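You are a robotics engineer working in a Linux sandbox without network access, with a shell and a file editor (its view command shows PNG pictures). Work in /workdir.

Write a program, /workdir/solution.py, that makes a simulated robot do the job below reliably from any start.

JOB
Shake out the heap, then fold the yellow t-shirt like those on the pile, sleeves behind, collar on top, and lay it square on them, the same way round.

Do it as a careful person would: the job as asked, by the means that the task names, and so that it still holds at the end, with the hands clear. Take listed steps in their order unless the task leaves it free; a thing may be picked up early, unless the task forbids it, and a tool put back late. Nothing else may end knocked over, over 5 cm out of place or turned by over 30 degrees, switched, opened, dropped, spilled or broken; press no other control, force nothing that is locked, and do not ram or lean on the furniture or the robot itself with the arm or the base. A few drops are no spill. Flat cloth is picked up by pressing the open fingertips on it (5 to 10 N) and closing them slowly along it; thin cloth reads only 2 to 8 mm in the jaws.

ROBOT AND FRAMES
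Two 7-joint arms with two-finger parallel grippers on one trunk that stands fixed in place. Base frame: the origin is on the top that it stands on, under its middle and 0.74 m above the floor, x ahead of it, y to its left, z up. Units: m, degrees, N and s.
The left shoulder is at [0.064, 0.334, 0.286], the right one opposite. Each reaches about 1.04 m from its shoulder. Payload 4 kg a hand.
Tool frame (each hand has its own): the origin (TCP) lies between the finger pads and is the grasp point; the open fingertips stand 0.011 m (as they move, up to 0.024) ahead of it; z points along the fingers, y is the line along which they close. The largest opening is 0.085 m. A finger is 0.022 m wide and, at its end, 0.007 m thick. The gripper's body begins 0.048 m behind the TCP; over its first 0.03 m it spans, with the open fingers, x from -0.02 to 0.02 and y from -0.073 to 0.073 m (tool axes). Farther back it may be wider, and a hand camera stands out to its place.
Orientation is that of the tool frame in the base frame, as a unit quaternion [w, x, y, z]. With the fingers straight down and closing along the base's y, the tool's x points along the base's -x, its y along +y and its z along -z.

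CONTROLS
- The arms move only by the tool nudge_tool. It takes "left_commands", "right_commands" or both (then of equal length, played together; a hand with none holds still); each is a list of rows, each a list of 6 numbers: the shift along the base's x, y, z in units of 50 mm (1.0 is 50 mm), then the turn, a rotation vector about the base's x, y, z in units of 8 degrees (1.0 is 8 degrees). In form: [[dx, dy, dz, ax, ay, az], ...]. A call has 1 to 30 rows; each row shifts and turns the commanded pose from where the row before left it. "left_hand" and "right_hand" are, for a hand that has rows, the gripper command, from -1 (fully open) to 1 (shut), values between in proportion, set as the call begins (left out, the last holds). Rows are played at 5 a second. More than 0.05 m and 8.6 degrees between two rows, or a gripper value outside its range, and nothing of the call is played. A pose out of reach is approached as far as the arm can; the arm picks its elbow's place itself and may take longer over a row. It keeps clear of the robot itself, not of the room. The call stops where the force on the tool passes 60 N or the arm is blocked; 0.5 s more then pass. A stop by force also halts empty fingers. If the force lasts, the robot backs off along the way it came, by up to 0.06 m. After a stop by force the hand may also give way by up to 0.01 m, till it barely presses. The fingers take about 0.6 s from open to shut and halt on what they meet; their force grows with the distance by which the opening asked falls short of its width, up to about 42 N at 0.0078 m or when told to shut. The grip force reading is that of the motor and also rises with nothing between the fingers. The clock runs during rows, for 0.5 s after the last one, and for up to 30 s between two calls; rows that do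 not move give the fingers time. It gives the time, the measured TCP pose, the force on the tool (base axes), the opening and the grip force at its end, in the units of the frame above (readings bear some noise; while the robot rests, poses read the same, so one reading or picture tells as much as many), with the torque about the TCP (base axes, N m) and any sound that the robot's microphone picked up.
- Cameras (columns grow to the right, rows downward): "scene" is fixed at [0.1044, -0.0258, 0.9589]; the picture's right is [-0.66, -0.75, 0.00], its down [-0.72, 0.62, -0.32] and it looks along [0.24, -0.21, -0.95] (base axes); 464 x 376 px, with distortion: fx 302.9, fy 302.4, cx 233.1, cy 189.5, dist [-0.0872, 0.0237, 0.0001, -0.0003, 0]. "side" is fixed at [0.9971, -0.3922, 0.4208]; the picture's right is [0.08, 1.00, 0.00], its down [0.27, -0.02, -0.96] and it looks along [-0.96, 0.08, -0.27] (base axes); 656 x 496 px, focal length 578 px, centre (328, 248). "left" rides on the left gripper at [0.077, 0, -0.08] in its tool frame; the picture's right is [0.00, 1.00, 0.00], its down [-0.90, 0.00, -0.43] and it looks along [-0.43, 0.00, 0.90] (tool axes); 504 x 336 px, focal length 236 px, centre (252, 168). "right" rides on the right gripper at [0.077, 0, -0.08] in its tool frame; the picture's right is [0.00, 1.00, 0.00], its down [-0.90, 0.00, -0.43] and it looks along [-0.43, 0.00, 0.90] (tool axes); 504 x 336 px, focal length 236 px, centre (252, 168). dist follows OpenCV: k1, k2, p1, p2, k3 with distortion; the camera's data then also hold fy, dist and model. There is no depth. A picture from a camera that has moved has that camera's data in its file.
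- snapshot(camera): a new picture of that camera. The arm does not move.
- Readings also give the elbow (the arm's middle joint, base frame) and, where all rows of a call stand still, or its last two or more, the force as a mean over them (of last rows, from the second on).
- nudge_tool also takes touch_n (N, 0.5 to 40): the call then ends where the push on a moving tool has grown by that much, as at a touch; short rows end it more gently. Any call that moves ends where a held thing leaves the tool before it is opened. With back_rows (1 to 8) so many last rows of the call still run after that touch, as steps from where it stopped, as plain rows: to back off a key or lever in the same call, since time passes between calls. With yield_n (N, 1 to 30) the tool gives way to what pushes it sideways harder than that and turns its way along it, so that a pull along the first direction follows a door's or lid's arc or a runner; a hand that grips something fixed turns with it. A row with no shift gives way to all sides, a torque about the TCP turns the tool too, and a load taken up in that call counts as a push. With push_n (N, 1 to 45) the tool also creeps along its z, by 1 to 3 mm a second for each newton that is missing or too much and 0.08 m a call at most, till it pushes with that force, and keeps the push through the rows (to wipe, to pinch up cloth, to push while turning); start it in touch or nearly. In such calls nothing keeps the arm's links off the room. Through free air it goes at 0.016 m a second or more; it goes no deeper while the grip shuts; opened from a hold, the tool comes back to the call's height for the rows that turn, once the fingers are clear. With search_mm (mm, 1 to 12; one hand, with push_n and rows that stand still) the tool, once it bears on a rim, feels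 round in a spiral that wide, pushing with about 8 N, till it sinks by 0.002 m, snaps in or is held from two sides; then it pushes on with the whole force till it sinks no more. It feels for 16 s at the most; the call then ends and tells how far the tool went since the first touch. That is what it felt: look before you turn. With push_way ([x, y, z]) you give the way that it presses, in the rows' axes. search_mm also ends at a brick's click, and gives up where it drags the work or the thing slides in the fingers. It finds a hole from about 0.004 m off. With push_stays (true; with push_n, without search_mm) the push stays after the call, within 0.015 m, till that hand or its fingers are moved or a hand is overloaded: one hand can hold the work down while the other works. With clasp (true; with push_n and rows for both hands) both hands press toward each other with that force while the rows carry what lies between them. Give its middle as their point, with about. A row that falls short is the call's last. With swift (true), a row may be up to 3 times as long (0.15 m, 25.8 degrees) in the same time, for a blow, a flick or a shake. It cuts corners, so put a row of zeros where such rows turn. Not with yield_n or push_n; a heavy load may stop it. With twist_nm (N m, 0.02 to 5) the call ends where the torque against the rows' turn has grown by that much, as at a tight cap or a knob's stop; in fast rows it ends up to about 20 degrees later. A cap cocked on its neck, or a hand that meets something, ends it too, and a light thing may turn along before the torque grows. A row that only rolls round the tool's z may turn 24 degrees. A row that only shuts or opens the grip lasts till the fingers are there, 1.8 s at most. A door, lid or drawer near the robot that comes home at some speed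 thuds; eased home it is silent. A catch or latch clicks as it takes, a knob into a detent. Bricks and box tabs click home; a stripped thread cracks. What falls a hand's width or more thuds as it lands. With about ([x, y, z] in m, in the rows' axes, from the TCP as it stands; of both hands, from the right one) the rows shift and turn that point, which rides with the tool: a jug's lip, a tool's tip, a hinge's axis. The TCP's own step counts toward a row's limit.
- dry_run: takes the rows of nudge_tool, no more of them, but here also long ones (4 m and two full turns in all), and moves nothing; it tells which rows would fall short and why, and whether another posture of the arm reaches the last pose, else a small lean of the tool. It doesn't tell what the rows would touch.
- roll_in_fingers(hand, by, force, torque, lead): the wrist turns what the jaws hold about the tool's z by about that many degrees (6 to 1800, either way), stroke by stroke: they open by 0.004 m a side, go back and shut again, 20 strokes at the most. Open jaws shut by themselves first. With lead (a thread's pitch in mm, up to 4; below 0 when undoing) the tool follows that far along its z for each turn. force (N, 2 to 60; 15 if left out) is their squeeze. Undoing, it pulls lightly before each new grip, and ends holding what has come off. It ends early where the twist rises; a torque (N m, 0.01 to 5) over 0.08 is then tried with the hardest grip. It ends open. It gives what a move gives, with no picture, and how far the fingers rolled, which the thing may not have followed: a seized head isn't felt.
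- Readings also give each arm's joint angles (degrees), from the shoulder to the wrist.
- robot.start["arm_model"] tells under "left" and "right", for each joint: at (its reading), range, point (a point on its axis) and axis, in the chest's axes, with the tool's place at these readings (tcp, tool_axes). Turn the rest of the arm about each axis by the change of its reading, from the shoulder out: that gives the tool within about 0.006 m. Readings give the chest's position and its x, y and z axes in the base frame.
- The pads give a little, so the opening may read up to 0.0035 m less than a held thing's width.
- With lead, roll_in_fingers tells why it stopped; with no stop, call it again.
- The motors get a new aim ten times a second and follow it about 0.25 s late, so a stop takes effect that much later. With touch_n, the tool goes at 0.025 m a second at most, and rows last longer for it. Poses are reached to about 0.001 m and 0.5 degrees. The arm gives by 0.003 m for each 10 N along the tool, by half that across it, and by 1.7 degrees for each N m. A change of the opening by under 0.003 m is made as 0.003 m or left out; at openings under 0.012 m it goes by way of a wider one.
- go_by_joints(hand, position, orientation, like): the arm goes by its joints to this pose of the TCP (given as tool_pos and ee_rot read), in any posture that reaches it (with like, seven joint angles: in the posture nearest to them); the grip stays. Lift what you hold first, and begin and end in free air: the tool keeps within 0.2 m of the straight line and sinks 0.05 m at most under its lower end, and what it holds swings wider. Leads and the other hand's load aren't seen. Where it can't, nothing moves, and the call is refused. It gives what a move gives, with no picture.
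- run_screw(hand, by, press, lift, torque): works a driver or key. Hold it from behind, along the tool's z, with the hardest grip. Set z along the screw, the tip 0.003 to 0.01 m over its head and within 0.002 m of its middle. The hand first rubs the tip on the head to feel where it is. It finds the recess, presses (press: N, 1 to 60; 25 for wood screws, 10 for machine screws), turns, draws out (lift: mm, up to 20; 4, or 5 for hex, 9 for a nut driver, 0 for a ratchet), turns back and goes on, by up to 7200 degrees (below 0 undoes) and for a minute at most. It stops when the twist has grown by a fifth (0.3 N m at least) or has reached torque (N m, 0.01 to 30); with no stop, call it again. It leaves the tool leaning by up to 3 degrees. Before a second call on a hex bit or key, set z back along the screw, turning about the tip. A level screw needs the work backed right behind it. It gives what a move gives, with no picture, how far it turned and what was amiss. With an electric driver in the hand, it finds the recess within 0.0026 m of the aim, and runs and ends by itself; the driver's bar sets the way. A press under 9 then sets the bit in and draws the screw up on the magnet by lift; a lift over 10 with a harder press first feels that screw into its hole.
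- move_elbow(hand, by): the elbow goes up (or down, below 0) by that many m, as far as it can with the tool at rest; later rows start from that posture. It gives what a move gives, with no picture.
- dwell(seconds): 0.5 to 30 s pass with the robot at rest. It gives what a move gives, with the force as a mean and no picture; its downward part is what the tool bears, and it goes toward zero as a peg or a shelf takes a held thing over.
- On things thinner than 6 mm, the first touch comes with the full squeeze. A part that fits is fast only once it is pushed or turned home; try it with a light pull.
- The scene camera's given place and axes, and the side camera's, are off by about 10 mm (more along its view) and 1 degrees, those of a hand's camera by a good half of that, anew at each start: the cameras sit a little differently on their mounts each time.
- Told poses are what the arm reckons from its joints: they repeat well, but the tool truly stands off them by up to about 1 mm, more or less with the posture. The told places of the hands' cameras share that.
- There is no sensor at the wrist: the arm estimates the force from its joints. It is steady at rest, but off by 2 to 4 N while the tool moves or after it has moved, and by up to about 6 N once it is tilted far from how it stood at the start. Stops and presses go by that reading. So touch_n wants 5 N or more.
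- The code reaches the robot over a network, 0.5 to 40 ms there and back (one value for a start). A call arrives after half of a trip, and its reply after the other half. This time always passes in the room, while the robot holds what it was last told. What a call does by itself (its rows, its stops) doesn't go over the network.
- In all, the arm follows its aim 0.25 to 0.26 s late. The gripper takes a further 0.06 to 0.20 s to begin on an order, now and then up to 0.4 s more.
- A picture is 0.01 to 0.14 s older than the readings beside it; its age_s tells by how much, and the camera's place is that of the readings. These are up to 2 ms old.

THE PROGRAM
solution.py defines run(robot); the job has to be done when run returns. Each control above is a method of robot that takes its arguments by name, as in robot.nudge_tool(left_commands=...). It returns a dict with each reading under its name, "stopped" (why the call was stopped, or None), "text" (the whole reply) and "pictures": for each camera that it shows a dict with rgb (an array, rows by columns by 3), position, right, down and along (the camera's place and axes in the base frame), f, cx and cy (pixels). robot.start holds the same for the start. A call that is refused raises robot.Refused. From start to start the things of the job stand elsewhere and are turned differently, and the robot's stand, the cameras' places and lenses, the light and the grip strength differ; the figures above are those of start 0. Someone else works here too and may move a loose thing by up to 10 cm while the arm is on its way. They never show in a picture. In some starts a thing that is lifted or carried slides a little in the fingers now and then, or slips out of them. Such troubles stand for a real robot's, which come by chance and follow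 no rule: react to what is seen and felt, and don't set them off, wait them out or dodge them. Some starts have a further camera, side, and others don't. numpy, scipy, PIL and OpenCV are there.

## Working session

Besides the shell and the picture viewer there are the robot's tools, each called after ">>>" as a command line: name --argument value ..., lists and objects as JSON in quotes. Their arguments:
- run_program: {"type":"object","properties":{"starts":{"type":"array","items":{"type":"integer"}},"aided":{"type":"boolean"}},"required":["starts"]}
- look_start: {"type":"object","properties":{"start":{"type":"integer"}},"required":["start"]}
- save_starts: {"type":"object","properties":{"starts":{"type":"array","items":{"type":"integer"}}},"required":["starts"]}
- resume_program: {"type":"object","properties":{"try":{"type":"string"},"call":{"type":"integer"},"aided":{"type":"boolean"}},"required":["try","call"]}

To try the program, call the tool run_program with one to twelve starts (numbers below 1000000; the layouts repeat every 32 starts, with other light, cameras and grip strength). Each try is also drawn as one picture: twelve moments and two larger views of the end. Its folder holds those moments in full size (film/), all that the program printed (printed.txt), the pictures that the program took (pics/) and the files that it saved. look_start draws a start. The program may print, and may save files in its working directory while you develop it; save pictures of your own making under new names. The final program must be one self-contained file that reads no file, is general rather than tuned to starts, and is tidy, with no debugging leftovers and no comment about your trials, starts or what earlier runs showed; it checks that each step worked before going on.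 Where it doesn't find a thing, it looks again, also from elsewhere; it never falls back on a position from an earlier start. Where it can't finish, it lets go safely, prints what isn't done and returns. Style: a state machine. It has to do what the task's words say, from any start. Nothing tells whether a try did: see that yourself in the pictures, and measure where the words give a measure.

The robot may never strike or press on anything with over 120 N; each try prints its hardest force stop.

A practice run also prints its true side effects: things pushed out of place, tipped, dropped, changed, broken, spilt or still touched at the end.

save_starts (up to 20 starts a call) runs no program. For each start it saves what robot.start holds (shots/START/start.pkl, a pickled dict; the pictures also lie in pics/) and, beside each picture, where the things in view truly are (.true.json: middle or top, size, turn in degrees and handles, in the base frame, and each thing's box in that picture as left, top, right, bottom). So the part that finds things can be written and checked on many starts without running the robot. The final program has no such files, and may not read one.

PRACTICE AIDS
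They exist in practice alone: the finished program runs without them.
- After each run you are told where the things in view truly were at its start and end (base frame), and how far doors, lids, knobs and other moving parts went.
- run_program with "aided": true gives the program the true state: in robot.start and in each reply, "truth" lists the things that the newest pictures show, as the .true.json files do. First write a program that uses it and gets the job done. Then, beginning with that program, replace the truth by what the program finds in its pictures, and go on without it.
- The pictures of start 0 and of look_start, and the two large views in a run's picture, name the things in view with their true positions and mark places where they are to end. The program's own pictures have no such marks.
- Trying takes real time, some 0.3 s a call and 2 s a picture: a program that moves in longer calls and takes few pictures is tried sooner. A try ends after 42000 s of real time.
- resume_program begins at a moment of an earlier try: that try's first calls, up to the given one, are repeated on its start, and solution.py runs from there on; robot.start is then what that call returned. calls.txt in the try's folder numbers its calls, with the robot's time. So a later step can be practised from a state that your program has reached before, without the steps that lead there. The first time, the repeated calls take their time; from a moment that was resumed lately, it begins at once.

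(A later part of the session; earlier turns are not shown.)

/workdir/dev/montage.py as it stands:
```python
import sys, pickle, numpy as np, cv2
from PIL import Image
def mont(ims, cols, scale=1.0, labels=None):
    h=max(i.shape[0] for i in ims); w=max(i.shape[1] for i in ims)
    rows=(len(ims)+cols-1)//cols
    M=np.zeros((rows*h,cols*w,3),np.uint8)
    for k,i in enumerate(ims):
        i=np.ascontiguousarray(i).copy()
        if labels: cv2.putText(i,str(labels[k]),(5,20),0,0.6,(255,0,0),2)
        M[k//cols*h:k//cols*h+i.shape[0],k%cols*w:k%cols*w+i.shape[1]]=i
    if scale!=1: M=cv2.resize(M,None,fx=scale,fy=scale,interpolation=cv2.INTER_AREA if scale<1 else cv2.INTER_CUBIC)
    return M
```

View /workdir/view/a.png

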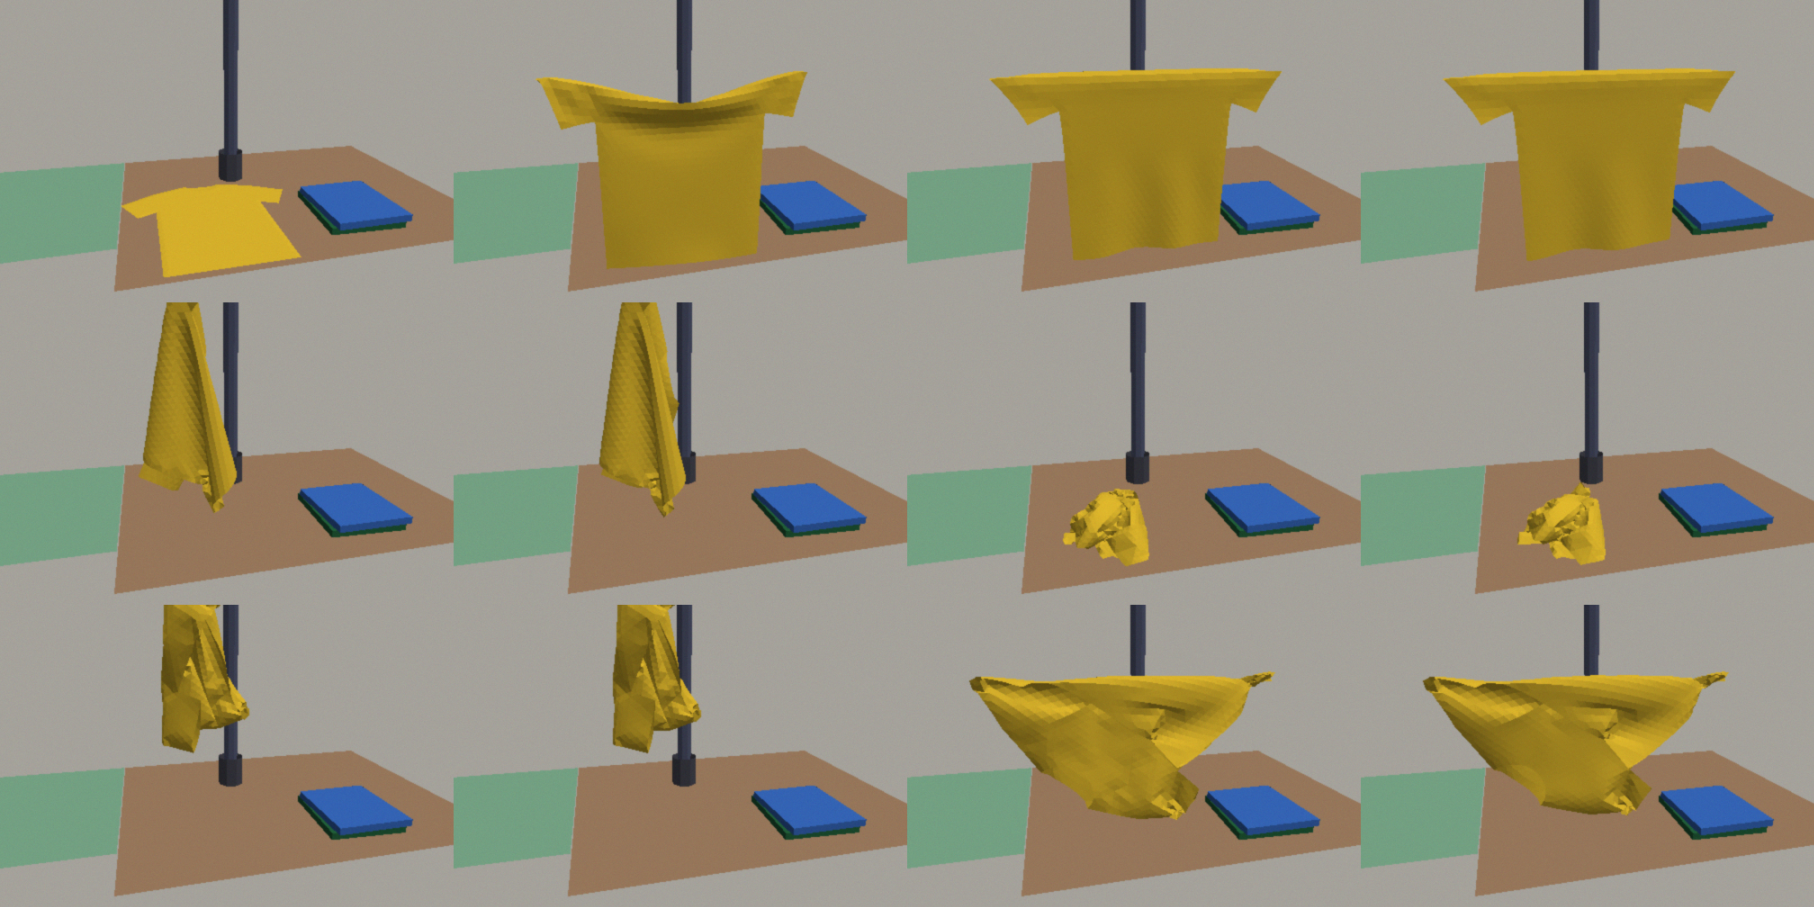

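```bash
cd /workdir; ls; ls dev; wc -l dev/*.py; cat dev/base.py
```

```text
dev
pics
runs
shots
solution.py
start0
view
base.py
cloth.py
exp1.py
exp2.py
exp3.py
fitik.py
jit.py
kin.py
kmock.py
montage.py
render.py
show.py
t1.py
  116 dev/base.py
  230 dev/cloth.py
   16 dev/exp1.py
   18 dev/exp2.py
   52 dev/exp3.py
   21 dev/fitik.py
  136 dev/jit.py
   38 dev/kin.py
   35 dev/kmock.py
   12 dev/montage.py
   39 dev/render.py
   11 dev/show.py
   28 dev/t1.py
  752 total
import time, pickle
import numpy as np
import cv2
from scipy import ndimage
from scipy.spatial.transform import Rotation as Rot

SIDES = ("left", "right")
R0 = Rot.from_quat([1, 0, 0, 0])
BASE = {"left": np.array([0.06, 0.33]), "right": np.array([0.06, -0.33])}
LOGF = open('log.txt','w')
def say(*a):
    print(*a,file=LOGF,flush=True)

def orient(yaw, tx, ty):
    return Rot.from_rotvec([ty, -tx, 0], degrees=True) * Rot.from_euler("z", yaw, degrees=True) * R0

def angles(R, near):
    z=R.apply([0,0,1]); a=np.degrees(np.arccos(np.clip(-z[2],-1,1)))
    t=z[:2]/max(np.linalg.norm(z[:2]),1e-9)*a
    x=(Rot.from_rotvec([t[1],-t[0],0],degrees=True).inv()*R).apply([1,0,0]); yaw=np.degrees(np.arctan2(x[1],x[0]))
    return np.r_[near+(yaw-near+180)%360-180,t]

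def P(x, y, z, yaw=0.0, tx=0.0, ty=0.0):
    return np.array([x, y, z, yaw, tx, ty], float)

def view_pose(eye, target, yaw=0.0):
    eye=np.array(eye,float); a=np.array(target,float)-eye; a/=np.linalg.norm(a)
    d=-np.array([np.cos(np.radians(yaw)),np.sin(np.radians(yaw)),0]); d-=a*(d@a); d/=np.linalg.norm(d)
    C=np.array([[0,1,0],[-0.9035,0,-0.4286],[-0.4286,0,0.9035]]).T
    R=Rot.from_matrix(np.array([np.cross(d,a),d,a]).T@C.T)
    return np.r_[eye-R.apply([0.077,0,-0.08]),angles(R,yaw)]

def yellow(rgb):
    f=cv2.GaussianBlur(rgb.astype(np.float32),(0,0),0.6)+6
    y=np.log(f[...,1]/f[...,2]); r=np.log(f[...,0]/f[...,1])
    m=(y-1.5*np.abs(r-0.15)>0.5)|((f[...,1]>225)&(y>0.15)&(y>3.5*r)&(r>-0.05))
    return m

RES=0.002; X0,Y0=-0.1,-0.65; NX,NY=425,650
def ortho(pic,img,z=0.004):
    x,y=np.meshgrid(X0+RES*np.arange(NX),Y0+RES*np.arange(NY),indexing='ij')
    d=np.stack([x,y,np.full_like(x,z)],-1)-pic['position']
    w=np.maximum(d@pic['along'],1e-3)
    return cv2.remap(img,(pic['cx']+pic['f']*(d@pic['right'])/w).astype(np.float32),(pic['cy']+pic['f']*(d@pic['down'])/w).astype(np.float32),cv2.INTER_LINEAR)

def shirt_map(pic,z=0.004):
    m=ortho(pic,yellow(pic['rgb']).astype(np.float32),z)>0.5
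    m=ndimage.binary_opening(m,iterations=2)
    l,n=ndimage.label(m)
    if n==0: return m
    return ndimage.binary_fill_holes(l==1+np.argmax(np.bincount(l.ravel())[1:]))

def pts_of(m):
    return np.argwhere(m)*RES+[X0,Y0]

def G(w): return float(np.clip(1-2*w/0.085,-1,1))

class Bot:
    def __init__(s, robot):
        s.robot=robot; s.last=robot.start; s.log=[]; s.n=0; s.t0=time.time(); s.truth=None
    def pos(s,h): return np.array(s.last[h+"_tool_pos"],float)
    def rot(s,h):
        w,x,y,z=s.last[h+"_ee_rot"]; return Rot.from_quat([x,y,z,w])
    def pose(s,h):
        d=s.pos(h)[:2]-BASE[h]; az=np.degrees(np.arctan2(d[1],d[0]))
        return np.r_[s.pos(h),angles(s.rot(h),az+s.last[h+'_joint angles'][6]*(1 if h=='right' else -1))]
    def note(s,r,tag=''):
        if 'left_tool_pos' in r: s.last=r
        s.n+=1
        say(s.n,tag,'t',r.get('time'),'real %.0f'%(time.time()-s.t0),'stop',r.get('stopped'))
        for h in SIDES: say('     ',h[0],np.round(s.pose(h)[:3],3).tolist(),np.round(s.pose(h)[3:]).tolist(),r.get(h+'_opening'),r.get(h+'_ft_force'),[round(v) for v in r.get(h+'_joint angles')])
        for l in r['text'].split('\n'):
            if not l.startswith(('time','left','right','chest')): say('      #',l)
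        return r
    def nudge(s,tag='',**k):
        return s.note(s.robot.nudge_tool(**k),tag)
    def play(s,paths,tag='',**k):
        n=len(next(iter(paths.values()))); rows={}
        for h,path in paths.items():
            p,R=s.pos(h),s.rot(h); out=[]
            for q in path:
                Q=orient(*q[3:]); out.append([float(v) for v in np.r_[(q[:3]-p)/0.05,(Q*R.inv()).as_rotvec(degrees=True)/8]]); p,R=q[:3],Q
            rows[h]=out
        for i in range(0,n,30):
            r=s.nudge(tag,**{h+"_commands":v[i:i+30] for h,v in rows.items()},**k)
            if r['stopped']: break
        return r
    def move(s,left=None,right=None,step=0.09,turn=20,lg=None,rg=None,minrows=1,tag='move',**k):
        goals={h:np.atleast_2d(g) for h,g in (("left",left),("right",right)) if g is not None}
        cur={h:s.pose(h) for h in goals}; paths={h:[] for h in goals}
        if 'touch_n' in k or 'push_n' in k: step,turn=min(step,0.045),8
        elif step>0.049 or turn>8: k['swift']=True
        for j in range(max(len(g) for g in goals.values())):
            n=minrows; to={h:g[min(j,len(g)-1)] for h,g in goals.items()}
            for h in goals:
                d=to[h]-cur[h]; n=max(n,int(np.ceil(max(np.linalg.norm(d[:3])/step,np.linalg.norm(d[3:])/turn))))
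            for h in goals:
                paths[h]+=[cur[h]+(to[h]-cur[h])*(i+1)/n for i in range(n)]; cur[h]=to[h]
        if lg is not None: k['left_hand']=lg
        if rg is not None: k['right_hand']=rg
        return s.play(paths,tag,**k)
    def grip(s,h,g,n=1,**k):
        hs=SIDES if h=='both' else (h,)
        for x in hs: k[x+"_commands"]=[[0]*6]*n; k[x+"_hand"]=g
        return s.nudge('grip',**k)
    def snap(s,c,tag=''):
        r=s.robot.snapshot(camera=c)
        s.n+=1
        say(s.n,'snap',c,tag)
        for t in r.get('truth') or []:
            if 'yellow t' in t['name']: s.truth=t; say('      truth',t['own_corners'],t['neck'],t['lies_open'],t['top_z'])
        s.log.append((tag,c,r['pictures'][c],r.get('truth'),{k:v for k,v in s.last.items() if k not in('pictures','text')}))
        s.save()
        return r['pictures'][c]
    def save(s):
        pickle.dump(s.log,open('log.pkl','wb'))
```

```bash
cd /workdir; cat dev/exp3.py; cat dev/kin.py; cat dev/kmock.py
```

```text
WATCH=view_pose([0.55,-0.58,0.42],[0.47,-0.25,0.0],0)
def tail(b,u):
    pic=b.snap('right','tail'); p=pts_of(shirt_map(pic))
    if len(p)==0: return np.array([0.45,-0.25])
    d=-(p@u); tip=p[d>d.max()-0.006].mean(0)
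    near=p[np.linalg.norm(p-tip,axis=1)<0.04].mean(0)
    v=(near-tip)/np.linalg.norm(near-tip)
    say('tip',tip,v)
    return tip+0.018*v
def pinch(b,h,xy,yaw,pre=[]):
    o='lg' if h=='left' else 'rg'
    b.move(**{h:pre+[P(*xy,0.09,yaw),P(*xy,0.034,yaw)],o:G(0.05)})
    b.grip(h,G(0.05),3,push_n=7)
    b.grip(h,1,2,push_n=7)
def run(robot):
    b=Bot(robot)
    b.move(left=P(0.42,0.0,0.3,-70),right=WATCH)
    p=pts_of(shirt_map(b.snap('right','heap'),0.04)); c=p.mean(0) if len(p) else np.array([0.31,-0.15])
    b.move(left=[P(*c,0.2,-70),P(*c,0.075,-70)])
    b.move(left=P(*c,0.075,-70),lg=1,minrows=3)
    u=np.array([-0.6,0.8]); T=np.array([0.47,-0.28]); yaw=-60
    for k,top in enumerate([0.5,0.67,0.67]):
        tilt=-u*(35 if k==0 else 60)
        up=P(*T,top,yaw,*tilt)
        path=[up]
        if k==0: path+=[up-P(0,0,0.08),up,up-P(0,0,0.08),up]
        b.move(left=path+[up,up,up])
        b.snap('side','hang%d'%k); b.snap('right','hang')
        end=P(*(T+u*0.36),top-0.36,yaw,*(tilt/2))
        b.move(left=end,step=0.06)
        xy=tail(b,u)
        if k<2:
            low=P(*(T+u*0.38),0.05,yaw)
            b.move(left=low)
            b.move(left=low,lg=G(0.05),minrows=2)
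            b.move(left=low+P(0,0,0.13))
            xy=tail(b,u)
            pinch(b,'left',xy,yaw,[P(*xy,0.18,yaw)])
        else:
            pinch(b,'right',xy,30)
    b.move(left=P(0.55,0.08,0.45,-20,30,0),right=P(0.55,-0.38,0.45,20,30,0),step=0.06)
    f=lambda: b.last['right_ft_force'][1]-b.last['left_ft_force'][1]
    f0=f()
    for i in range(6):
        b.snap('side','stretch')
        b.move(left=b.pose('left')+P(0,0.025,0))
        if f()-f0>10: break
    b.snap('side','stretch'); b.snap('scene','stretch')
    l,r=b.pose('left'),b.pose('right')
    b.move(left=[l+P(-0.2,0,-0.03),l+P(0.03,0,-0.36)],right=[r+P(-0.2,0,-0.03),r+P(0.03,0,-0.36)],step=0.06)
    b.snap('side','laid'); b.snap('scene','laid'); b.snap('left','laid'); b.snap('right','laid')
    print('done')
import pickle, numpy as np
from scipy.spatial.transform import Rotation as Rot
AM=pickle.load(open('/workdir/shots/0/start.pkl','rb'))['arm_model']
CH=np.array([0,0,0.2859])
R0 = Rot.from_quat([1, 0, 0, 0])
def orient(yaw, tx, ty):
    return Rot.from_rotvec([ty, -tx, 0], degrees=True) * Rot.from_euler("z", yaw, degrees=True) * R0
def rodr(a,t):
    K=np.array([[0,-a[2],a[1]],[a[2],0,-a[0]],[-a[1],a[0],0]])
    return np.eye(3)+np.sin(t)*K+(1-np.cos(t))*K@K
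class Arm:
    def __init__(s,h):
        m=AM[h]; s.q0=np.radians(m['at']); s.lim=np.radians(m['range']); s.pt=np.array(m['point'])+CH
        s.ax=np.array(m['axis']); s.ax/=np.linalg.norm(s.ax,axis=1)[:,None]
        s.tcp=np.array(m['tcp'])+CH; s.R=Rot.from_matrix(np.array(m['tool_axes']).T).as_matrix()
    def fk(s,q):
        R=np.eye(3); t=np.zeros(3); P=[];A=[]
        for i in range(7):
            P.append(R@s.pt[i]+t); A.append(R@s.ax[i])
            r=rodr(s.ax[i],q[i]-s.q0[i]); t=t+R@(s.pt[i]-r@s.pt[i]); R=R@r
        return R@s.tcp+t,R@s.R,np.array(P),np.array(A)
    def step(s,q,p,R,ref=None,k=0.0,w=None,iters=4,damp=1e-4):
        for _ in range(iters):
            x,Q,P,A=s.fk(q)
            e=np.r_[p-x,0.3*Rot.from_matrix(R@Q.T).as_rotvec()]
            J=np.r_[np.cross(A,x-P).T,0.3*A.T]
            W=np.ones(7) if w is None else np.array(w,float)
            for _ in range(3):
                Jp=(W[:,None]*J.T)@np.linalg.inv((J*W)@J.T+damp*np.eye(6))
                dq=Jp@e
                if ref is not None: dq+=(np.eye(7)-Jp@J)@(k*(ref-q)*(W>0))
                bad=((q+dq<s.lim[:,0])|(q+dq>s.lim[:,1]))&(W>0)&((q<=s.lim[:,0]+1e-6)|(q>=s.lim[:,1]-1e-6))
                if not bad.any(): break
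                W=W*~bad
            dq*=min(1,0.3/max(1e-9,np.abs(dq).max()))
            q=np.clip(q+dq,s.lim[:,0],s.lim[:,1])
        return q
ARMS={h:Arm(h) for h in('left','right')}
import sys,pickle,os; sys.path.insert(0,'/workdir/dev')
from kin import *
class Refused(Exception): pass
class KMock:
    Refused=Refused
    def __init__(s,start):
        st=pickle.load(open(f'/workdir/shots/{start}/start.pkl','rb'))
        s.q={h:np.radians(st[h+'_joint angles']) for h in ARMS}; s.t=0; s.st=st
        s.start=dict(st); s.op={h:0.085 for h in ARMS}
    def read(s,text=''):
        r={'time':round(s.t,1),'stopped':None,'text':text,'pictures':{}}
        for h,A in ARMS.items():
            p,R,P,_=A.fk(s.q[h]); x,y,z,w=Rot.from_matrix(R).as_quat()
            r.update({h+'_tool_pos':list(p),h+'_ee_rot':[w,x,y,z],h+'_joint angles':list(np.degrees(s.q[h])),h+'_opening':s.op[h],h+'_ft_force':[0,0,0],h+'_elbow':list(P[3])})
        return r
    def nudge_tool(s,**k):
        txt='';n=0
        for h,A in ARMS.items():
            rows=k.get(h+'_commands')
            if not rows: continue
            n=len(rows); p,R,_,_=A.fk(s.q[h]); worst=0; m=3 if k.get('swift') else 1
            for r in rows:
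                r=np.array(r,float); assert np.linalg.norm(r[:3])<=m and np.linalg.norm(r[3:])*8<=8.6*m,r
                p=p+r[:3]*0.05; R=Rot.from_rotvec(r[3:]*8,degrees=True).as_matrix()@R
                s.q[h]=A.step(s.q[h],p,R,iters=6); x,Q,_,_=A.fk(s.q[h])
                worst=max(worst,np.linalg.norm(x-p)+0.3*Rot.from_matrix(R@Q.T).magnitude())
            if worst>0.003: txt+='SHORT %s %.3f '%(h,worst)
        s.t+=0.2*n+0.5
        return s.read(txt)
    def snapshot(s,camera):
        p=dict(s.st['pictures'][camera]); p['rgb']=p['rgb']*0
        return {'pictures':{camera:p}}
if __name__=='__main__':
    src=open('/workdir/solution.py').read(); os.makedirs('/tmp/k',exist_ok=True); os.chdir('/tmp/k')
    g={}; exec(src,g); g['run'](KMock(int(sys.argv[1]))); print(open('log.txt').read())
```

```bash
cd /workdir; cat dev/cloth.py; cat dev/render.py; cat dev/t1.py; cat dev/show.py
```

```text
import numpy as np, cv2
from scipy.spatial import Delaunay, cKDTree
from jit import jit
DT=0.0005; TH=0.0024; MAXC=60000; MAXP=400000; CELL=0.027
@jit
def broad(x:'v',T:'i',E:'i',n:'i',mid:'v',key:'i',start:'i',order:'i',srt:'v',VT:'i',EE:'i'):
    for mode in range(2):
        m=n[0]
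        if mode==1: m=n[2]
        for i in range(8193): start[i]=0
        for i in range(m):
            p=x[i]
            if mode==1: p=(x[E[2*i]]+x[E[2*i+1]])*0.5
            mid[i]=p
            c=p/CELL
            k=(floor(X(c))&31)*256+(floor(Y(c))&31)*8+(floor(Z(c))&7)
            key[i]=k
            start[k]+=1
        for i in range(1,8193): start[i]+=start[i-1]
        for i in range(m):
            k=key[i]
            start[k]-=1
            order[start[k]]=i
            srt[start[k]]=mid[i]
        cnt=0
        if mode==0: m=n[1]
        for t in range(m):
            if mode==0:
                a=T[3*t]; b=T[3*t+1]; e=T[3*t+2]
                p=(x[a]+x[b]+x[e])*0.33333
                nn=cross(x[b]-x[a],x[e]-x[a]); nn=nn/sqrt(dot(nn,nn)+1e-20)
                r=0.0155
            else:
                a=E[2*t]; b=E[2*t+1]
                p=mid[t]; r=0.0165
            lo=(p-r)/CELL; hi=(p+r)/CELL
            for ix in range(floor(X(lo)),floor(X(hi))+1):
                for iy in range(floor(Y(lo)),floor(Y(hi))+1):
                    for iz in range(floor(Z(lo)),floor(Z(hi))+1):
                        k=(ix&31)*256+(iy&31)*8+(iz&7)
                        for q in range(start[k],start[k+1]):
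                            d=srt[q]-p
                            if dot(d,d)>r*r: continue
                            j=order[q]
                            if cnt>=MAXP: continue
                            if mode==0:
                                if j==a or j==b or j==e or abs(dot(d,nn))>0.009: continue
                                VT[2*cnt]=j; VT[2*cnt+1]=t; cnt+=1
                            elif j>t:
                                e=E[2*j]; f=E[2*j+1]
                                if e==a or e==b or f==a or f==b: continue
                                u=x[b]-x[a]; w=x[f]-x[e]
                                uu=dot(u,u); ww=dot(w,w); uw=dot(u,w); du=dot(d,u); dw=dot(d,w)
                                den=uu*ww-uw*uw
                                if den<0.08*uu*ww: continue
                                if abs(du*ww-dw*uw)>0.62*den or abs(du*uw-dw*uu)>0.62*den: continue
                                nn=cross(u,w); dn=dot(d,nn)
                                if dn*dn>0.00006*den: continue
                                EE[2*cnt]=t; EE[2*cnt+1]=j; cnt+=1
        n[4+mode]=cnt
@jit
def narrow(x:'v',T:'i',E:'i',n:'i',VT:'i',EE:'i',ci:'i',cw:'f',cn:'v',th:'f'):
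    m=0
    for k in range(n[4]):
        j=VT[2*k]; t=3*VT[2*k+1]; a=T[t]; b=T[t+1]; c=T[t+2]
        u=x[b]-x[a]; w=x[c]-x[a]; d=x[j]-x[a]
        nn=cross(u,w); q=1.0/(dot(nn,nn)+1e-20)
        s1=dot(cross(d,w),nn)*q; s2=dot(cross(u,d),nn)*q
        if s1<-0.05 or s2<-0.05 or s1+s2>1.05: continue
        nn=nn*sqrt(q); h=dot(d,nn)
        if abs(h)>0.005 or m>=MAXC: continue
        if h<0.0: nn=-nn
        o=4*m; ci[o]=j; ci[o+1]=a; ci[o+2]=b; ci[o+3]=c
        o=6*m; cw[o]=1.0; cw[o+1]=s1+s2-1.0; cw[o+2]=-s1; cw[o+3]=-s2; cw[o+4]=1.0/(1.0+s1*s1+s2*s2+(1.0-s1-s2)*(1.0-s1-s2)); cw[o+5]=min(th[j],th[a]); cn[m]=nn; m+=1
    for k in range(n[5]):
        t=2*EE[2*k]; a=E[t]; b=E[t+1]; t=2*EE[2*k+1]; c=E[t]; j=E[t+1]
        u=x[b]-x[a]; w=x[j]-x[c]; d=x[a]-x[c]
        nn=cross(u,w); q=1.0/(dot(nn,nn)+1e-20)
        s1=dot(cross(w,d),nn)*q; s2=dot(cross(u,d),nn)*q
        if s1<0.0 or s2<0.0 or s1>1.0 or s2>1.0: continue
        nn=nn*sqrt(q); h=dot(d,nn)
        if abs(h)>0.0035 or m>=MAXC: continue
        if h<0.0: nn=-nn
        o=4*m; ci[o]=a; ci[o+1]=b; ci[o+2]=c; ci[o+3]=j
        o=6*m; cw[o]=1.0-s1; cw[o+1]=s1; cw[o+2]=s2-1.0; cw[o+3]=-s2; cw[o+4]=1.0/((1.0-s1)*(1.0-s1)+s1*s1+s2*s2+(1.0-s2)*(1.0-s2)); cw[o+5]=0.75*min(th[a],th[c]); cn[m]=nn; m+=1
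    n[6]=m
@jit
def step(x:'v',xp:'v',v:'v',nrm:'v',n:'i',E:'i',rest:'f',B:'i',bw:'f',ci:'i',cw:'f',cn:'v',att:'i',ap:'v',av:'v',frc:'v',box:'v',par:'f',T:'i'):
    N=n[0]
    for i in range(N): nrm[i]=vec(0.0,0.0,1e-9)
    for t in range(n[1]):
        a=T[3*t]; b=T[3*t+1]; c=T[3*t+2]
        q=cross(x[b]-x[a],x[c]-x[a]); nrm[a]+=q; nrm[b]+=q; nrm[c]+=q
    for i in range(N):
        q=nrm[i]; q=q/sqrt(dot(q,q)+1e-30); s=dot(v[i],q)
        v[i]=v[i]*(1.0-4.0*DT*par[4])-q*(s*(par[5]*abs(s)+par[6])*4.0*DT)
    for k in range(n[3]):
        o=4*k; a=B[o]; b=B[o+1]; c=B[o+2]; e=B[o+3]
        q=(x[a]*bw[o]+x[b]*bw[o+1]+x[c]*bw[o+2]+x[e]*bw[o+3]+(v[a]*bw[o]+v[b]*bw[o+1]+v[c]*bw[o+2]+v[e]*bw[o+3])*par[7])*(par[0]*4.0*DT)
        v[a]-=q*bw[o]; v[b]-=q*bw[o+1]; v[c]-=q*bw[o+2]; v[e]-=q*bw[o+3]
    g=vec(0.0,0.0,-9.81*DT)
    for sub in range(4):
        for i in range(N):
            xp[i]=x[i]; v[i]+=g; x[i]+=v[i]*DT
        for k in range(n[2]):
            a=E[2*k]; b=E[2*k+1]; d=x[b]-x[a]
            d=d*((1.0-rest[k]/sqrt(dot(d,d)+1e-12))*par[1])
            x[a]+=d; x[b]-=d
        for k in range(n[6]):
            o=4*k; a=ci[o]; b=ci[o+1]; c=ci[o+2]; e=ci[o+3]; o=6*k
            d=x[a]*cw[o]+x[b]*cw[o+1]+x[c]*cw[o+2]+x[e]*cw[o+3]
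            h=cw[o+5]-dot(d,cn[k])
            if h>0.0:
                h=min(h*0.5,0.0002)
                d-=xp[a]*cw[o]+xp[b]*cw[o+1]+xp[c]*cw[o+2]+xp[e]*cw[o+3]
                d-=cn[k]*dot(d,cn[k])
                d=(cn[k]*h-d*min(0.7,par[3]*h/sqrt(dot(d,d)+1e-20)))*cw[o+4]
                x[a]+=d*cw[o]; x[b]+=d*cw[o+1]; x[c]+=d*cw[o+2]; x[e]+=d*cw[o+3]
        for i in range(N):
            p=x[i]
            if att[i]>=0:
                ap[i]+=av[i]; frc[att[i]]+=p-ap[i]; p=ap[i]
            elif Z(p)<0.05:
                for k in range(3):
                    ax=box[4*k+2]; ay=box[4*k+3]; d=p-box[4*k]
                    d=vec(dot(d,ax),dot(d,ay),Z(d)); hb=box[4*k+1]
                    d-=max(min(d,hb),-hb); s=dot(d,d)
                    if s<0.000144 and s>1e-12:
                        s=sqrt(s); q=(ax*X(d)+ay*Y(d)+vec(0.0,0.0,Z(d)))/s; h=0.012-s
                        d=p-xp[i]; d-=q*dot(d,q)
                        p+=q*h-d*min(1.0,par[2]*h/sqrt(dot(d,d)+1e-20))
            if X(p)<0.13:
                for k in range(3):
                    d=p-box[12+k]; d=vec(X(d),Y(d),0.0); s=sqrt(dot(d,d))
                    if s<0.048: p+=d*(0.048/s-1.0)
            x[i]=p; v[i]=(p-xp[i])*(1.0/DT)
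@jit
def raster(p:'v',T:'i',n:'i',zb:'f',ib:'i',bb:'v'):
    W=n[1]; H=n[2]
    for t in range(n[0]):
        a=p[T[3*t]]; b=p[T[3*t+1]]; c=p[T[3*t+2]]
        lo=max(min(min(a,b),c),vec(0.0,0.0,-1e9)); hi=min(max(max(a,b),c),vec(W-1,H-1,1e9))
        if Z(lo)<=0.0: continue
        u=b-a; w=c-a; den=X(u)*Y(w)-Y(u)*X(w)
        if abs(den)<1e-6: continue
        for j in range(floor(Y(lo)),floor(Y(hi))+1):
            for i in range(floor(X(lo)),floor(X(hi))+1):
                dx=i-X(a); dy=j-Y(a)
                s1=(dx*Y(w)-dy*X(w))/den; s2=(X(u)*dy-Y(u)*dx)/den
                if s1<-0.001 or s2<-0.001 or s1+s2>1.001: continue
                z=Z(a)+s1*Z(u)+s2*Z(w); k=j*W+i
                if z>zb[k]:
                    zb[k]=z; ib[k]=t; bb[k]=vec(s1,s2,den)

KEY=dict(hem=(0.161,0),pit=(0.161,0.305),cuff=(0.213,0.282),tip=(0.264,0.377),sh=(0.161,0.438),neck=(0.058,0.475))
def mesh(h=0.0145):
    K={k:np.array(v) for k,v in KEY.items()}
    def seg(a,b): n=max(1,round(np.linalg.norm(b-a)/h)); return [a+(b-a)*i/n for i in range(n)]
    panels=[]
    for dip in (0.055,0.015):
        half=[]
        for a,b,seam in [(np.zeros(2),K['hem'],0),(K['hem'],K['pit'],1),(K['pit'],K['cuff'],1),(K['cuff'],K['tip'],0),(K['tip'],K['sh'],1),(K['sh'],K['neck'],1)]:
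            half+=[(p,seam or (i==0 and a[0]>0)) for i,p in enumerate(seg(a,b))]
        nn=6 if dip>0.03 else 4
        for i in range(nn):
            an=np.pi/2*i/nn; f=np.cos(an) if dip>0.03 else 1-i/nn
            half.append((np.array([K['neck'][0]*f,K['neck'][1]-dip*np.sqrt(1-f*f)]),i==0))
        loop=half+[(np.array([0,K['neck'][1]-dip]),0)]+[(p*[-1,1],s) for p,s in half[:0:-1]]
        bp=np.array([p for p,_ in loop]); poly=(bp*1000).astype(np.float32)
        g=np.array([((i+0.5*(j%2))*h,(j+0.0)*h*0.866) for j in range(45) for i in range(-22,23)])
        g=g[[cv2.pointPolygonTest(poly,tuple(map(float,p*1000)),True)>h*600 for p in g]]
        uv=np.r_[bp,g]
        for it in range(12):
            T=Delaunay(uv).simplices
            T=T[[cv2.pointPolygonTest(poly,tuple(map(float,uv[t].mean(0)*1000)),True)>0.5 for t in T]]
            S=np.zeros_like(uv); c=np.zeros(len(uv))
            for k in range(3): np.add.at(S,T[:,k],uv[T].mean(1)); np.add.at(c,T[:,k],1)
            uv[len(bp):]=(S/c[:,None])[len(bp):]
        panels.append((uv,T,np.r_[[bool(s) for _,s in loop],np.zeros(len(g),bool)]))
    (u0,T0,s0),(u1,T1,s1)=panels
    idx=np.zeros(len(u1),int); idx[s1]=cKDTree(u0).query(u1[s1])[1]; idx[~s1]=len(u0)+np.arange((~s1).sum())
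    uv=np.r_[u0,u1[~s1]]; side=np.r_[np.where(s0,0,1),-np.ones((~s1).sum())]
    T1=idx[T1][:,::-1]; T=np.r_[T0,T1]; front=np.arange(len(T))<len(T0)
    ed={}
    for ti,t in enumerate(T):
        for k in range(3): ed.setdefault(tuple(sorted((t[k],t[(k+1)%3]))),[]).append((t[(k+2)%3],front[ti]))
    E=np.array(list(ed)); B=[];W=[]
    cr=lambda a,b:abs(a[0]*b[1]-a[1]*b[0]); cot=lambda a,b:a@b/cr(a,b)
    for (a,b),o in ed.items():
        for f in (True,False):
            oo=[q for q,ff in o if ff==f]
            if len(oo)==2:
                c,d=oo; e0=uv[b]-uv[a]; e1=uv[c]-uv[a]; e2=uv[d]-uv[a]; e3=uv[c]-uv[b]; e4=uv[d]-uv[b]
                c1,c2,c3,c4=cot(e0,e1),cot(e0,e2),cot(-e0,e3),cot(-e0,e4)
                B.append((a,b,c,d)); W.append(np.array([c3+c4,c1+c2,-c1-c3,-c2-c4])*np.sqrt(2/(cr(e0,e1)+cr(e0,e2))))
    area=sum(cr(uv[t[1]]-uv[t[0]],uv[t[2]]-uv[t[0]]) for t in T)/2
    return uv,side,T,front,E[np.random.RandomState(0).permutation(len(E))],np.array(B),np.array(W),area
UV,SIDE,TRI,FRONT,EDG,BEN,BW,AREA=mesh()
f32=lambda a:np.ascontiguousarray(a,np.float32); i32=lambda a:np.ascontiguousarray(a,np.int32)
def v4(a): a=np.atleast_2d(a); return f32(np.c_[a,np.zeros(len(a))])
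class Cloth:
    RHO=0.17
    def __init__(s,pile=(0.35,0.28,0.0),lgb=0.016,mu=0.45,muc=0.5):
        N=len(UV); s.N=N; s.m=s.RHO*AREA/N
        s.x=v4(np.c_[UV,0.004+SIDE*TH/2]); s.xp=s.x.copy(); s.v=s.x*0; s.nrm=s.x*0
        s.T,s.E,s.B,s.bw=i32(TRI),i32(EDG),i32(BEN),f32(BW); s.rest=f32(np.linalg.norm(UV[EDG[:,0]]-UV[EDG[:,1]],axis=1))
        s.n=i32([N,len(TRI),len(EDG),len(BEN),0,0,0]); s.att=-np.ones(N,np.int32); s.ap=s.x*0; s.av=s.x*0; s.frc=np.zeros((2,4),np.float32)
        s.th=np.full(N,TH,np.float32); s.th0=s.th.copy(); s.th0[SIDE==0]=TH*0.5
        s.par=f32([s.RHO*9.81*lgb**3/s.m*1.2,0.40,mu,muc,1.0,2.5,1.0,0.0015]); s.set_pile(pile); s.alloc()
    def alloc(s):
        M=len(EDG); z=lambda *n:np.zeros(n,np.int32); f=lambda *n:np.zeros(n,np.float32)
        s.w=dict(mid=f(M,4),key=z(M),start=z(8194),order=z(M),srt=f(M,4),VT=z(2*MAXP),EE=z(2*MAXP),ci=z(4*MAXC),cw=f(6*MAXC),cn=f(MAXC,4))
    def __getstate__(s): return {k:v for k,v in s.__dict__.items() if k!='w'}
    def __setstate__(s,d): s.__dict__.update(d); s.alloc()
    def set_pile(s,p):
        s.pile=p; c,sn=np.cos(np.radians(p[2])),np.sin(np.radians(p[2])); r=0.011
        s.box=v4([[0.15,0.134,-0.02],[0.4-r,0.516-r,0.02-r],[1,0,0],[0,1,0],[0.07,-0.87,-0.02],[0.32-r,0.5-r,0.02-r],[1,0,0],[0,1,0],
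                  [p[0],p[1],0.0],[0.122-r,0.1075-r,0.041-r],[c,sn,0],[-sn,c,0],[0.06,-0.33,0],[0.06,0.33,0],[0,0,0]])
    def tick(s):
        "10 ms"
        w=s.w; s.frc[:]=0; s.th[:]=s.th0; s.th[s.att>=0]=0.0005
        for k in range(5):
            if k==0 or (k==3 and np.abs(s.v).max()>0.5): broad(s.x,s.T,s.E,s.n,w['mid'],w['key'],w['start'],w['order'],w['srt'],w['VT'],w['EE'])
            narrow(s.x,s.T,s.E,s.n,w['VT'],w['EE'],w['ci'],w['cw'],w['cn'],s.th)
            step(s.x,s.xp,s.v,s.nrm,s.n,s.E,s.rest,s.B,s.bw,w['ci'],w['cw'],w['cn'],s.att,s.ap,s.av,s.frc,s.box,s.par,s.T)
        return s.frc[:,:3]*s.m/DT**2/20
def near(u,v,side=None):
    d=np.linalg.norm(UV-[u,v],axis=1)
    if side is not None: d=d+(SIDE!=side)
    return int(d.argmin())
import numpy as np, cv2
from cloth import *
def box(c,h,yaw=0):
    cs,sn=np.cos(np.radians(yaw)),np.sin(np.radians(yaw))
    V=np.array([[a,b,d] for a in(-1,1) for b in(-1,1) for d in(-1,1)])*h@np.array([[cs,sn,0],[-sn,cs,0],[0,0,1]])+c
    return V,np.array([[1,5,7],[1,7,3],[0,1,3],[0,3,2],[4,6,7],[4,7,5],[0,4,5],[0,5,1],[2,3,7],[2,7,6]])
def tube(a,b,r,n=8):
    a,b=np.array(a,float),np.array(b,float); z=(b-a)/np.linalg.norm(b-a); x=np.cross(z,[0.3,0.5,0.81]); x/=np.linalg.norm(x); y=np.cross(z,x)
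    m=4; V=np.array([a+(b-a)*j/m+r*(x*np.cos(t)+y*np.sin(t)) for j in range(m+1) for t in np.arange(n)*2*np.pi/n])
    return V,np.array([t for j in range(m) for i in range(n) for t in([j*n+i,j*n+(i+1)%n,j*n+n+i],[j*n+(i+1)%n,j*n+n+(i+1)%n,j*n+n+i])])
def render(cl,cam,extra=(),W=504,H=336):
    pos,R=np.array(cam['position']),np.array([cam['right'],cam['down'],cam['along']]); f=cam['f']
    jj,ii=np.mgrid[:H,:W]; ray=np.stack([(ii-cam['cx'])/f,(jj-cam['cy'])/f,np.ones((H,W))],-1)@R
    t=-pos[2]/np.where(np.abs(ray[...,2])<1e-6,1e-6,ray[...,2]); p=pos+ray*t[...,None]
    img=np.full((H,W,3),(165,162,155),np.float32); zb=np.zeros((H,W),np.float32)
    for m,c in(((p[...,0]<0.55)&(p[...,0]>-0.25)&(p[...,1]>-0.382)&(p[...,1]<0.65),(150,118,90)),((p[...,0]<0.39)&(p[...,0]>-0.25)&(p[...,1]<-0.385)&(p[...,1]>-1.4),(115,160,130))):
        m&=t>0; img[m]=c; zb[m]=1/t[m]
    V=[cl.x[:,:3].astype(float)];T=[TRI];col=[np.tile([225,185,45],(len(TRI),1))]; n=cl.N
    px,py,pa=cl.pile
    for (v,tt),c in [(box([px,py,0.031],[0.122,0.1075,0.01],pa),(55,105,190)),(box([px-0.01,py-0.005,0.01],[0.122,0.1075,0.01],pa-3),(35,100,60)),(tube([0,0,0],[0,0,1],0.025),(80,85,110)),(tube([0,0,0],[0,0,0.1],0.045),(70,70,80))]+list(extra):
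        V.append(v);T.append(tt+n);n+=len(v);col.append(np.tile(c,(len(tt),1)))
    V=np.vstack(V);T=np.vstack(T);col=np.vstack(col).astype(np.float32)
    q=(V-pos)@R.T; z=np.where(q[:,2]>0.01,1/np.maximum(q[:,2],1e-3),-1)
    ib=-np.ones((H,W),np.int32); bb=np.zeros((H,W,4),np.float32)
    raster(v4(np.c_[cam['cx']+f*q[:,0]*z,cam['cy']+f*q[:,1]*z,z]),i32(T),i32([len(T),W,H]),zb,ib,bb)
    N=np.cross(V[T[:,1]]-V[T[:,0]],V[T[:,2]]-V[T[:,0]]); N/=np.linalg.norm(N,axis=1)[:,None]+1e-12
    facing=np.sum(N*(pos-V[T[:,0]]),1)>0; N*=np.where(facing,1,-1)[:,None]
    sh=0.55+0.45*np.clip(N@np.array([0.3,0.35,0.88]),-0.3,1)
    m=ib>=0; k=ib[m]; c=col[k].copy(); isc=k<len(TRI); kc=k[isc]; b=bb[m][isc]
    uv=UV[TRI[kc,0]]*(1-b[:,:1]-b[:,1:2])+UV[TRI[kc,1]]*b[:,:1]+UV[TRI[kc,2]]*b[:,1:2]
    pr=np.zeros(len(kc),bool)
    for u,v,r in PRINT: pr|=np.hypot(uv[:,0]-u,uv[:,1]-v)<r
    cc=c[isc]; cc[pr&FRONT[kc]&facing[kc]]=(60,150,200); c[isc]=cc
    img[m]=c*sh[k][:,None]
    return np.clip(cv2.GaussianBlur(img,(0,0),0.6)+np.random.randn(H,W,3)*2,0,255).astype(np.uint8)
PRINT=[(0.0,0.3,0.03),(0.045,0.33,0.013),(-0.04,0.27,0.016)]
def lookat(eye,tgt,up=(0,0,1),f=400):
    a=np.array(tgt,float)-eye; a/=np.linalg.norm(a); r=np.cross(a,up); r/=np.linalg.norm(r)
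    return dict(position=np.array(eye,float),right=r,down=np.cross(a,r),along=a,f=f,cx=252,cy=168)
import sys,time; sys.path.insert(0,'/workdir/dev')
from render import *; from montage import *
c=Cloth(); print(c.n,AREA/2)
c.x[:,:3]=np.c_[0.5-UV[:,1]*0.9-0.05,-0.12+UV[:,0],0.004+SIDE*TH/2*-1]; c.x[:,0]=0.53-UV[:,1]
ims=[]
def go(goals,T):
    n=int(T*100); st={h:c.ap[c.att==h].copy() for h in goals}
    for k in range(n):
        a=(k+1)/n; a=a*a*(3-2*a)
        for h,g in goals.items():
            m=c.att==h; c.av[m]=(st[h]+a*(v4(g)-st[h].mean(0))-c.ap[m])/20
        f=c.tick()
    c.av[:]=0
    print(f.round(1).tolist(),c.n[4:],np.abs(c.v).max())
    ims.append(render(c,lookat([1.2,-0.3,0.5],[0.45,-0.12,0.25])))
def grab(h,u,v):
    m=np.linalg.norm(UV-[u,v],axis=1)<0.02; c.att[m]=h; c.ap[m]=c.x[m]
t=time.time()
go({},0.5); grab(0,0.25,0.375); grab(1,-0.25,0.375)
go({0:[0.55,0.1,0.43],1:[0.55,-0.38,0.43]},2); go({0:[0.55,0.145,0.43],1:[0.55,-0.38,0.43]},1);go({},1)
c.att[c.att==1]=-1; go({0:[0.45,-0.2,0.65]},2); go({},1)
for k in [(0.161,0),(-0.161,0),(0.264,0.377),(-0.264,0.377),(0,0.46)]: print(k,c.x[near(*k),:3].round(3))
go({0:[0.3,-0.1,0.08]},2); c.att[:]=-1; go({},1)
grab(0,0.15,0.01); go({0:[0.45,-0.2,0.65]},2); go({},1)
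for k in [(0.161,0),(-0.161,0),(0.264,0.377),(-0.264,0.377),(0,0.46)]: print(k,c.x[near(*k),:3].round(3))
grab(1,-0.25,0.375); go({0:[0.55,0.13,0.43],1:[0.55,-0.41,0.43]},2); go({},1)
print('real/sim',(time.time()-t)/16.5)
Image.fromarray(mont(ims,4,0.9)).save('/workdir/view/a.png')
import sys,glob; sys.path.insert(0,'/workdir/dev')
from montage import *
# usage: show.py out cols scale run:idx,idx ...
out,cols,scale=sys.argv[1],int(sys.argv[2]),float(sys.argv[3]); ims=[];lab=[]
for a in sys.argv[4:]:
    run,_,sel=a.partition(':'); L=pickle.load(open(glob.glob(f'/workdir/runs/{run}')[0]+'/log.pkl','rb'))
    if sel and sel[0] in '-0123456789': idx=[int(i) for i in sel.split(',')]
    else: idx=[i for i,l in enumerate(L) if not sel or any(x in l[0]+' '+l[1] for x in sel.split(','))]
    for i in idx:
        im=L[i][2]['rgb']; ims.append(cv2.resize(im,None,fx=504/im.shape[1],fy=504/im.shape[1],interpolation=cv2.INTER_AREA)); lab.append(f'{run[-2:]} {i} {L[i][0]}')
Image.fromarray(mont(ims,cols,scale,lab)).save(f'/workdir/view/{out}.png')
```

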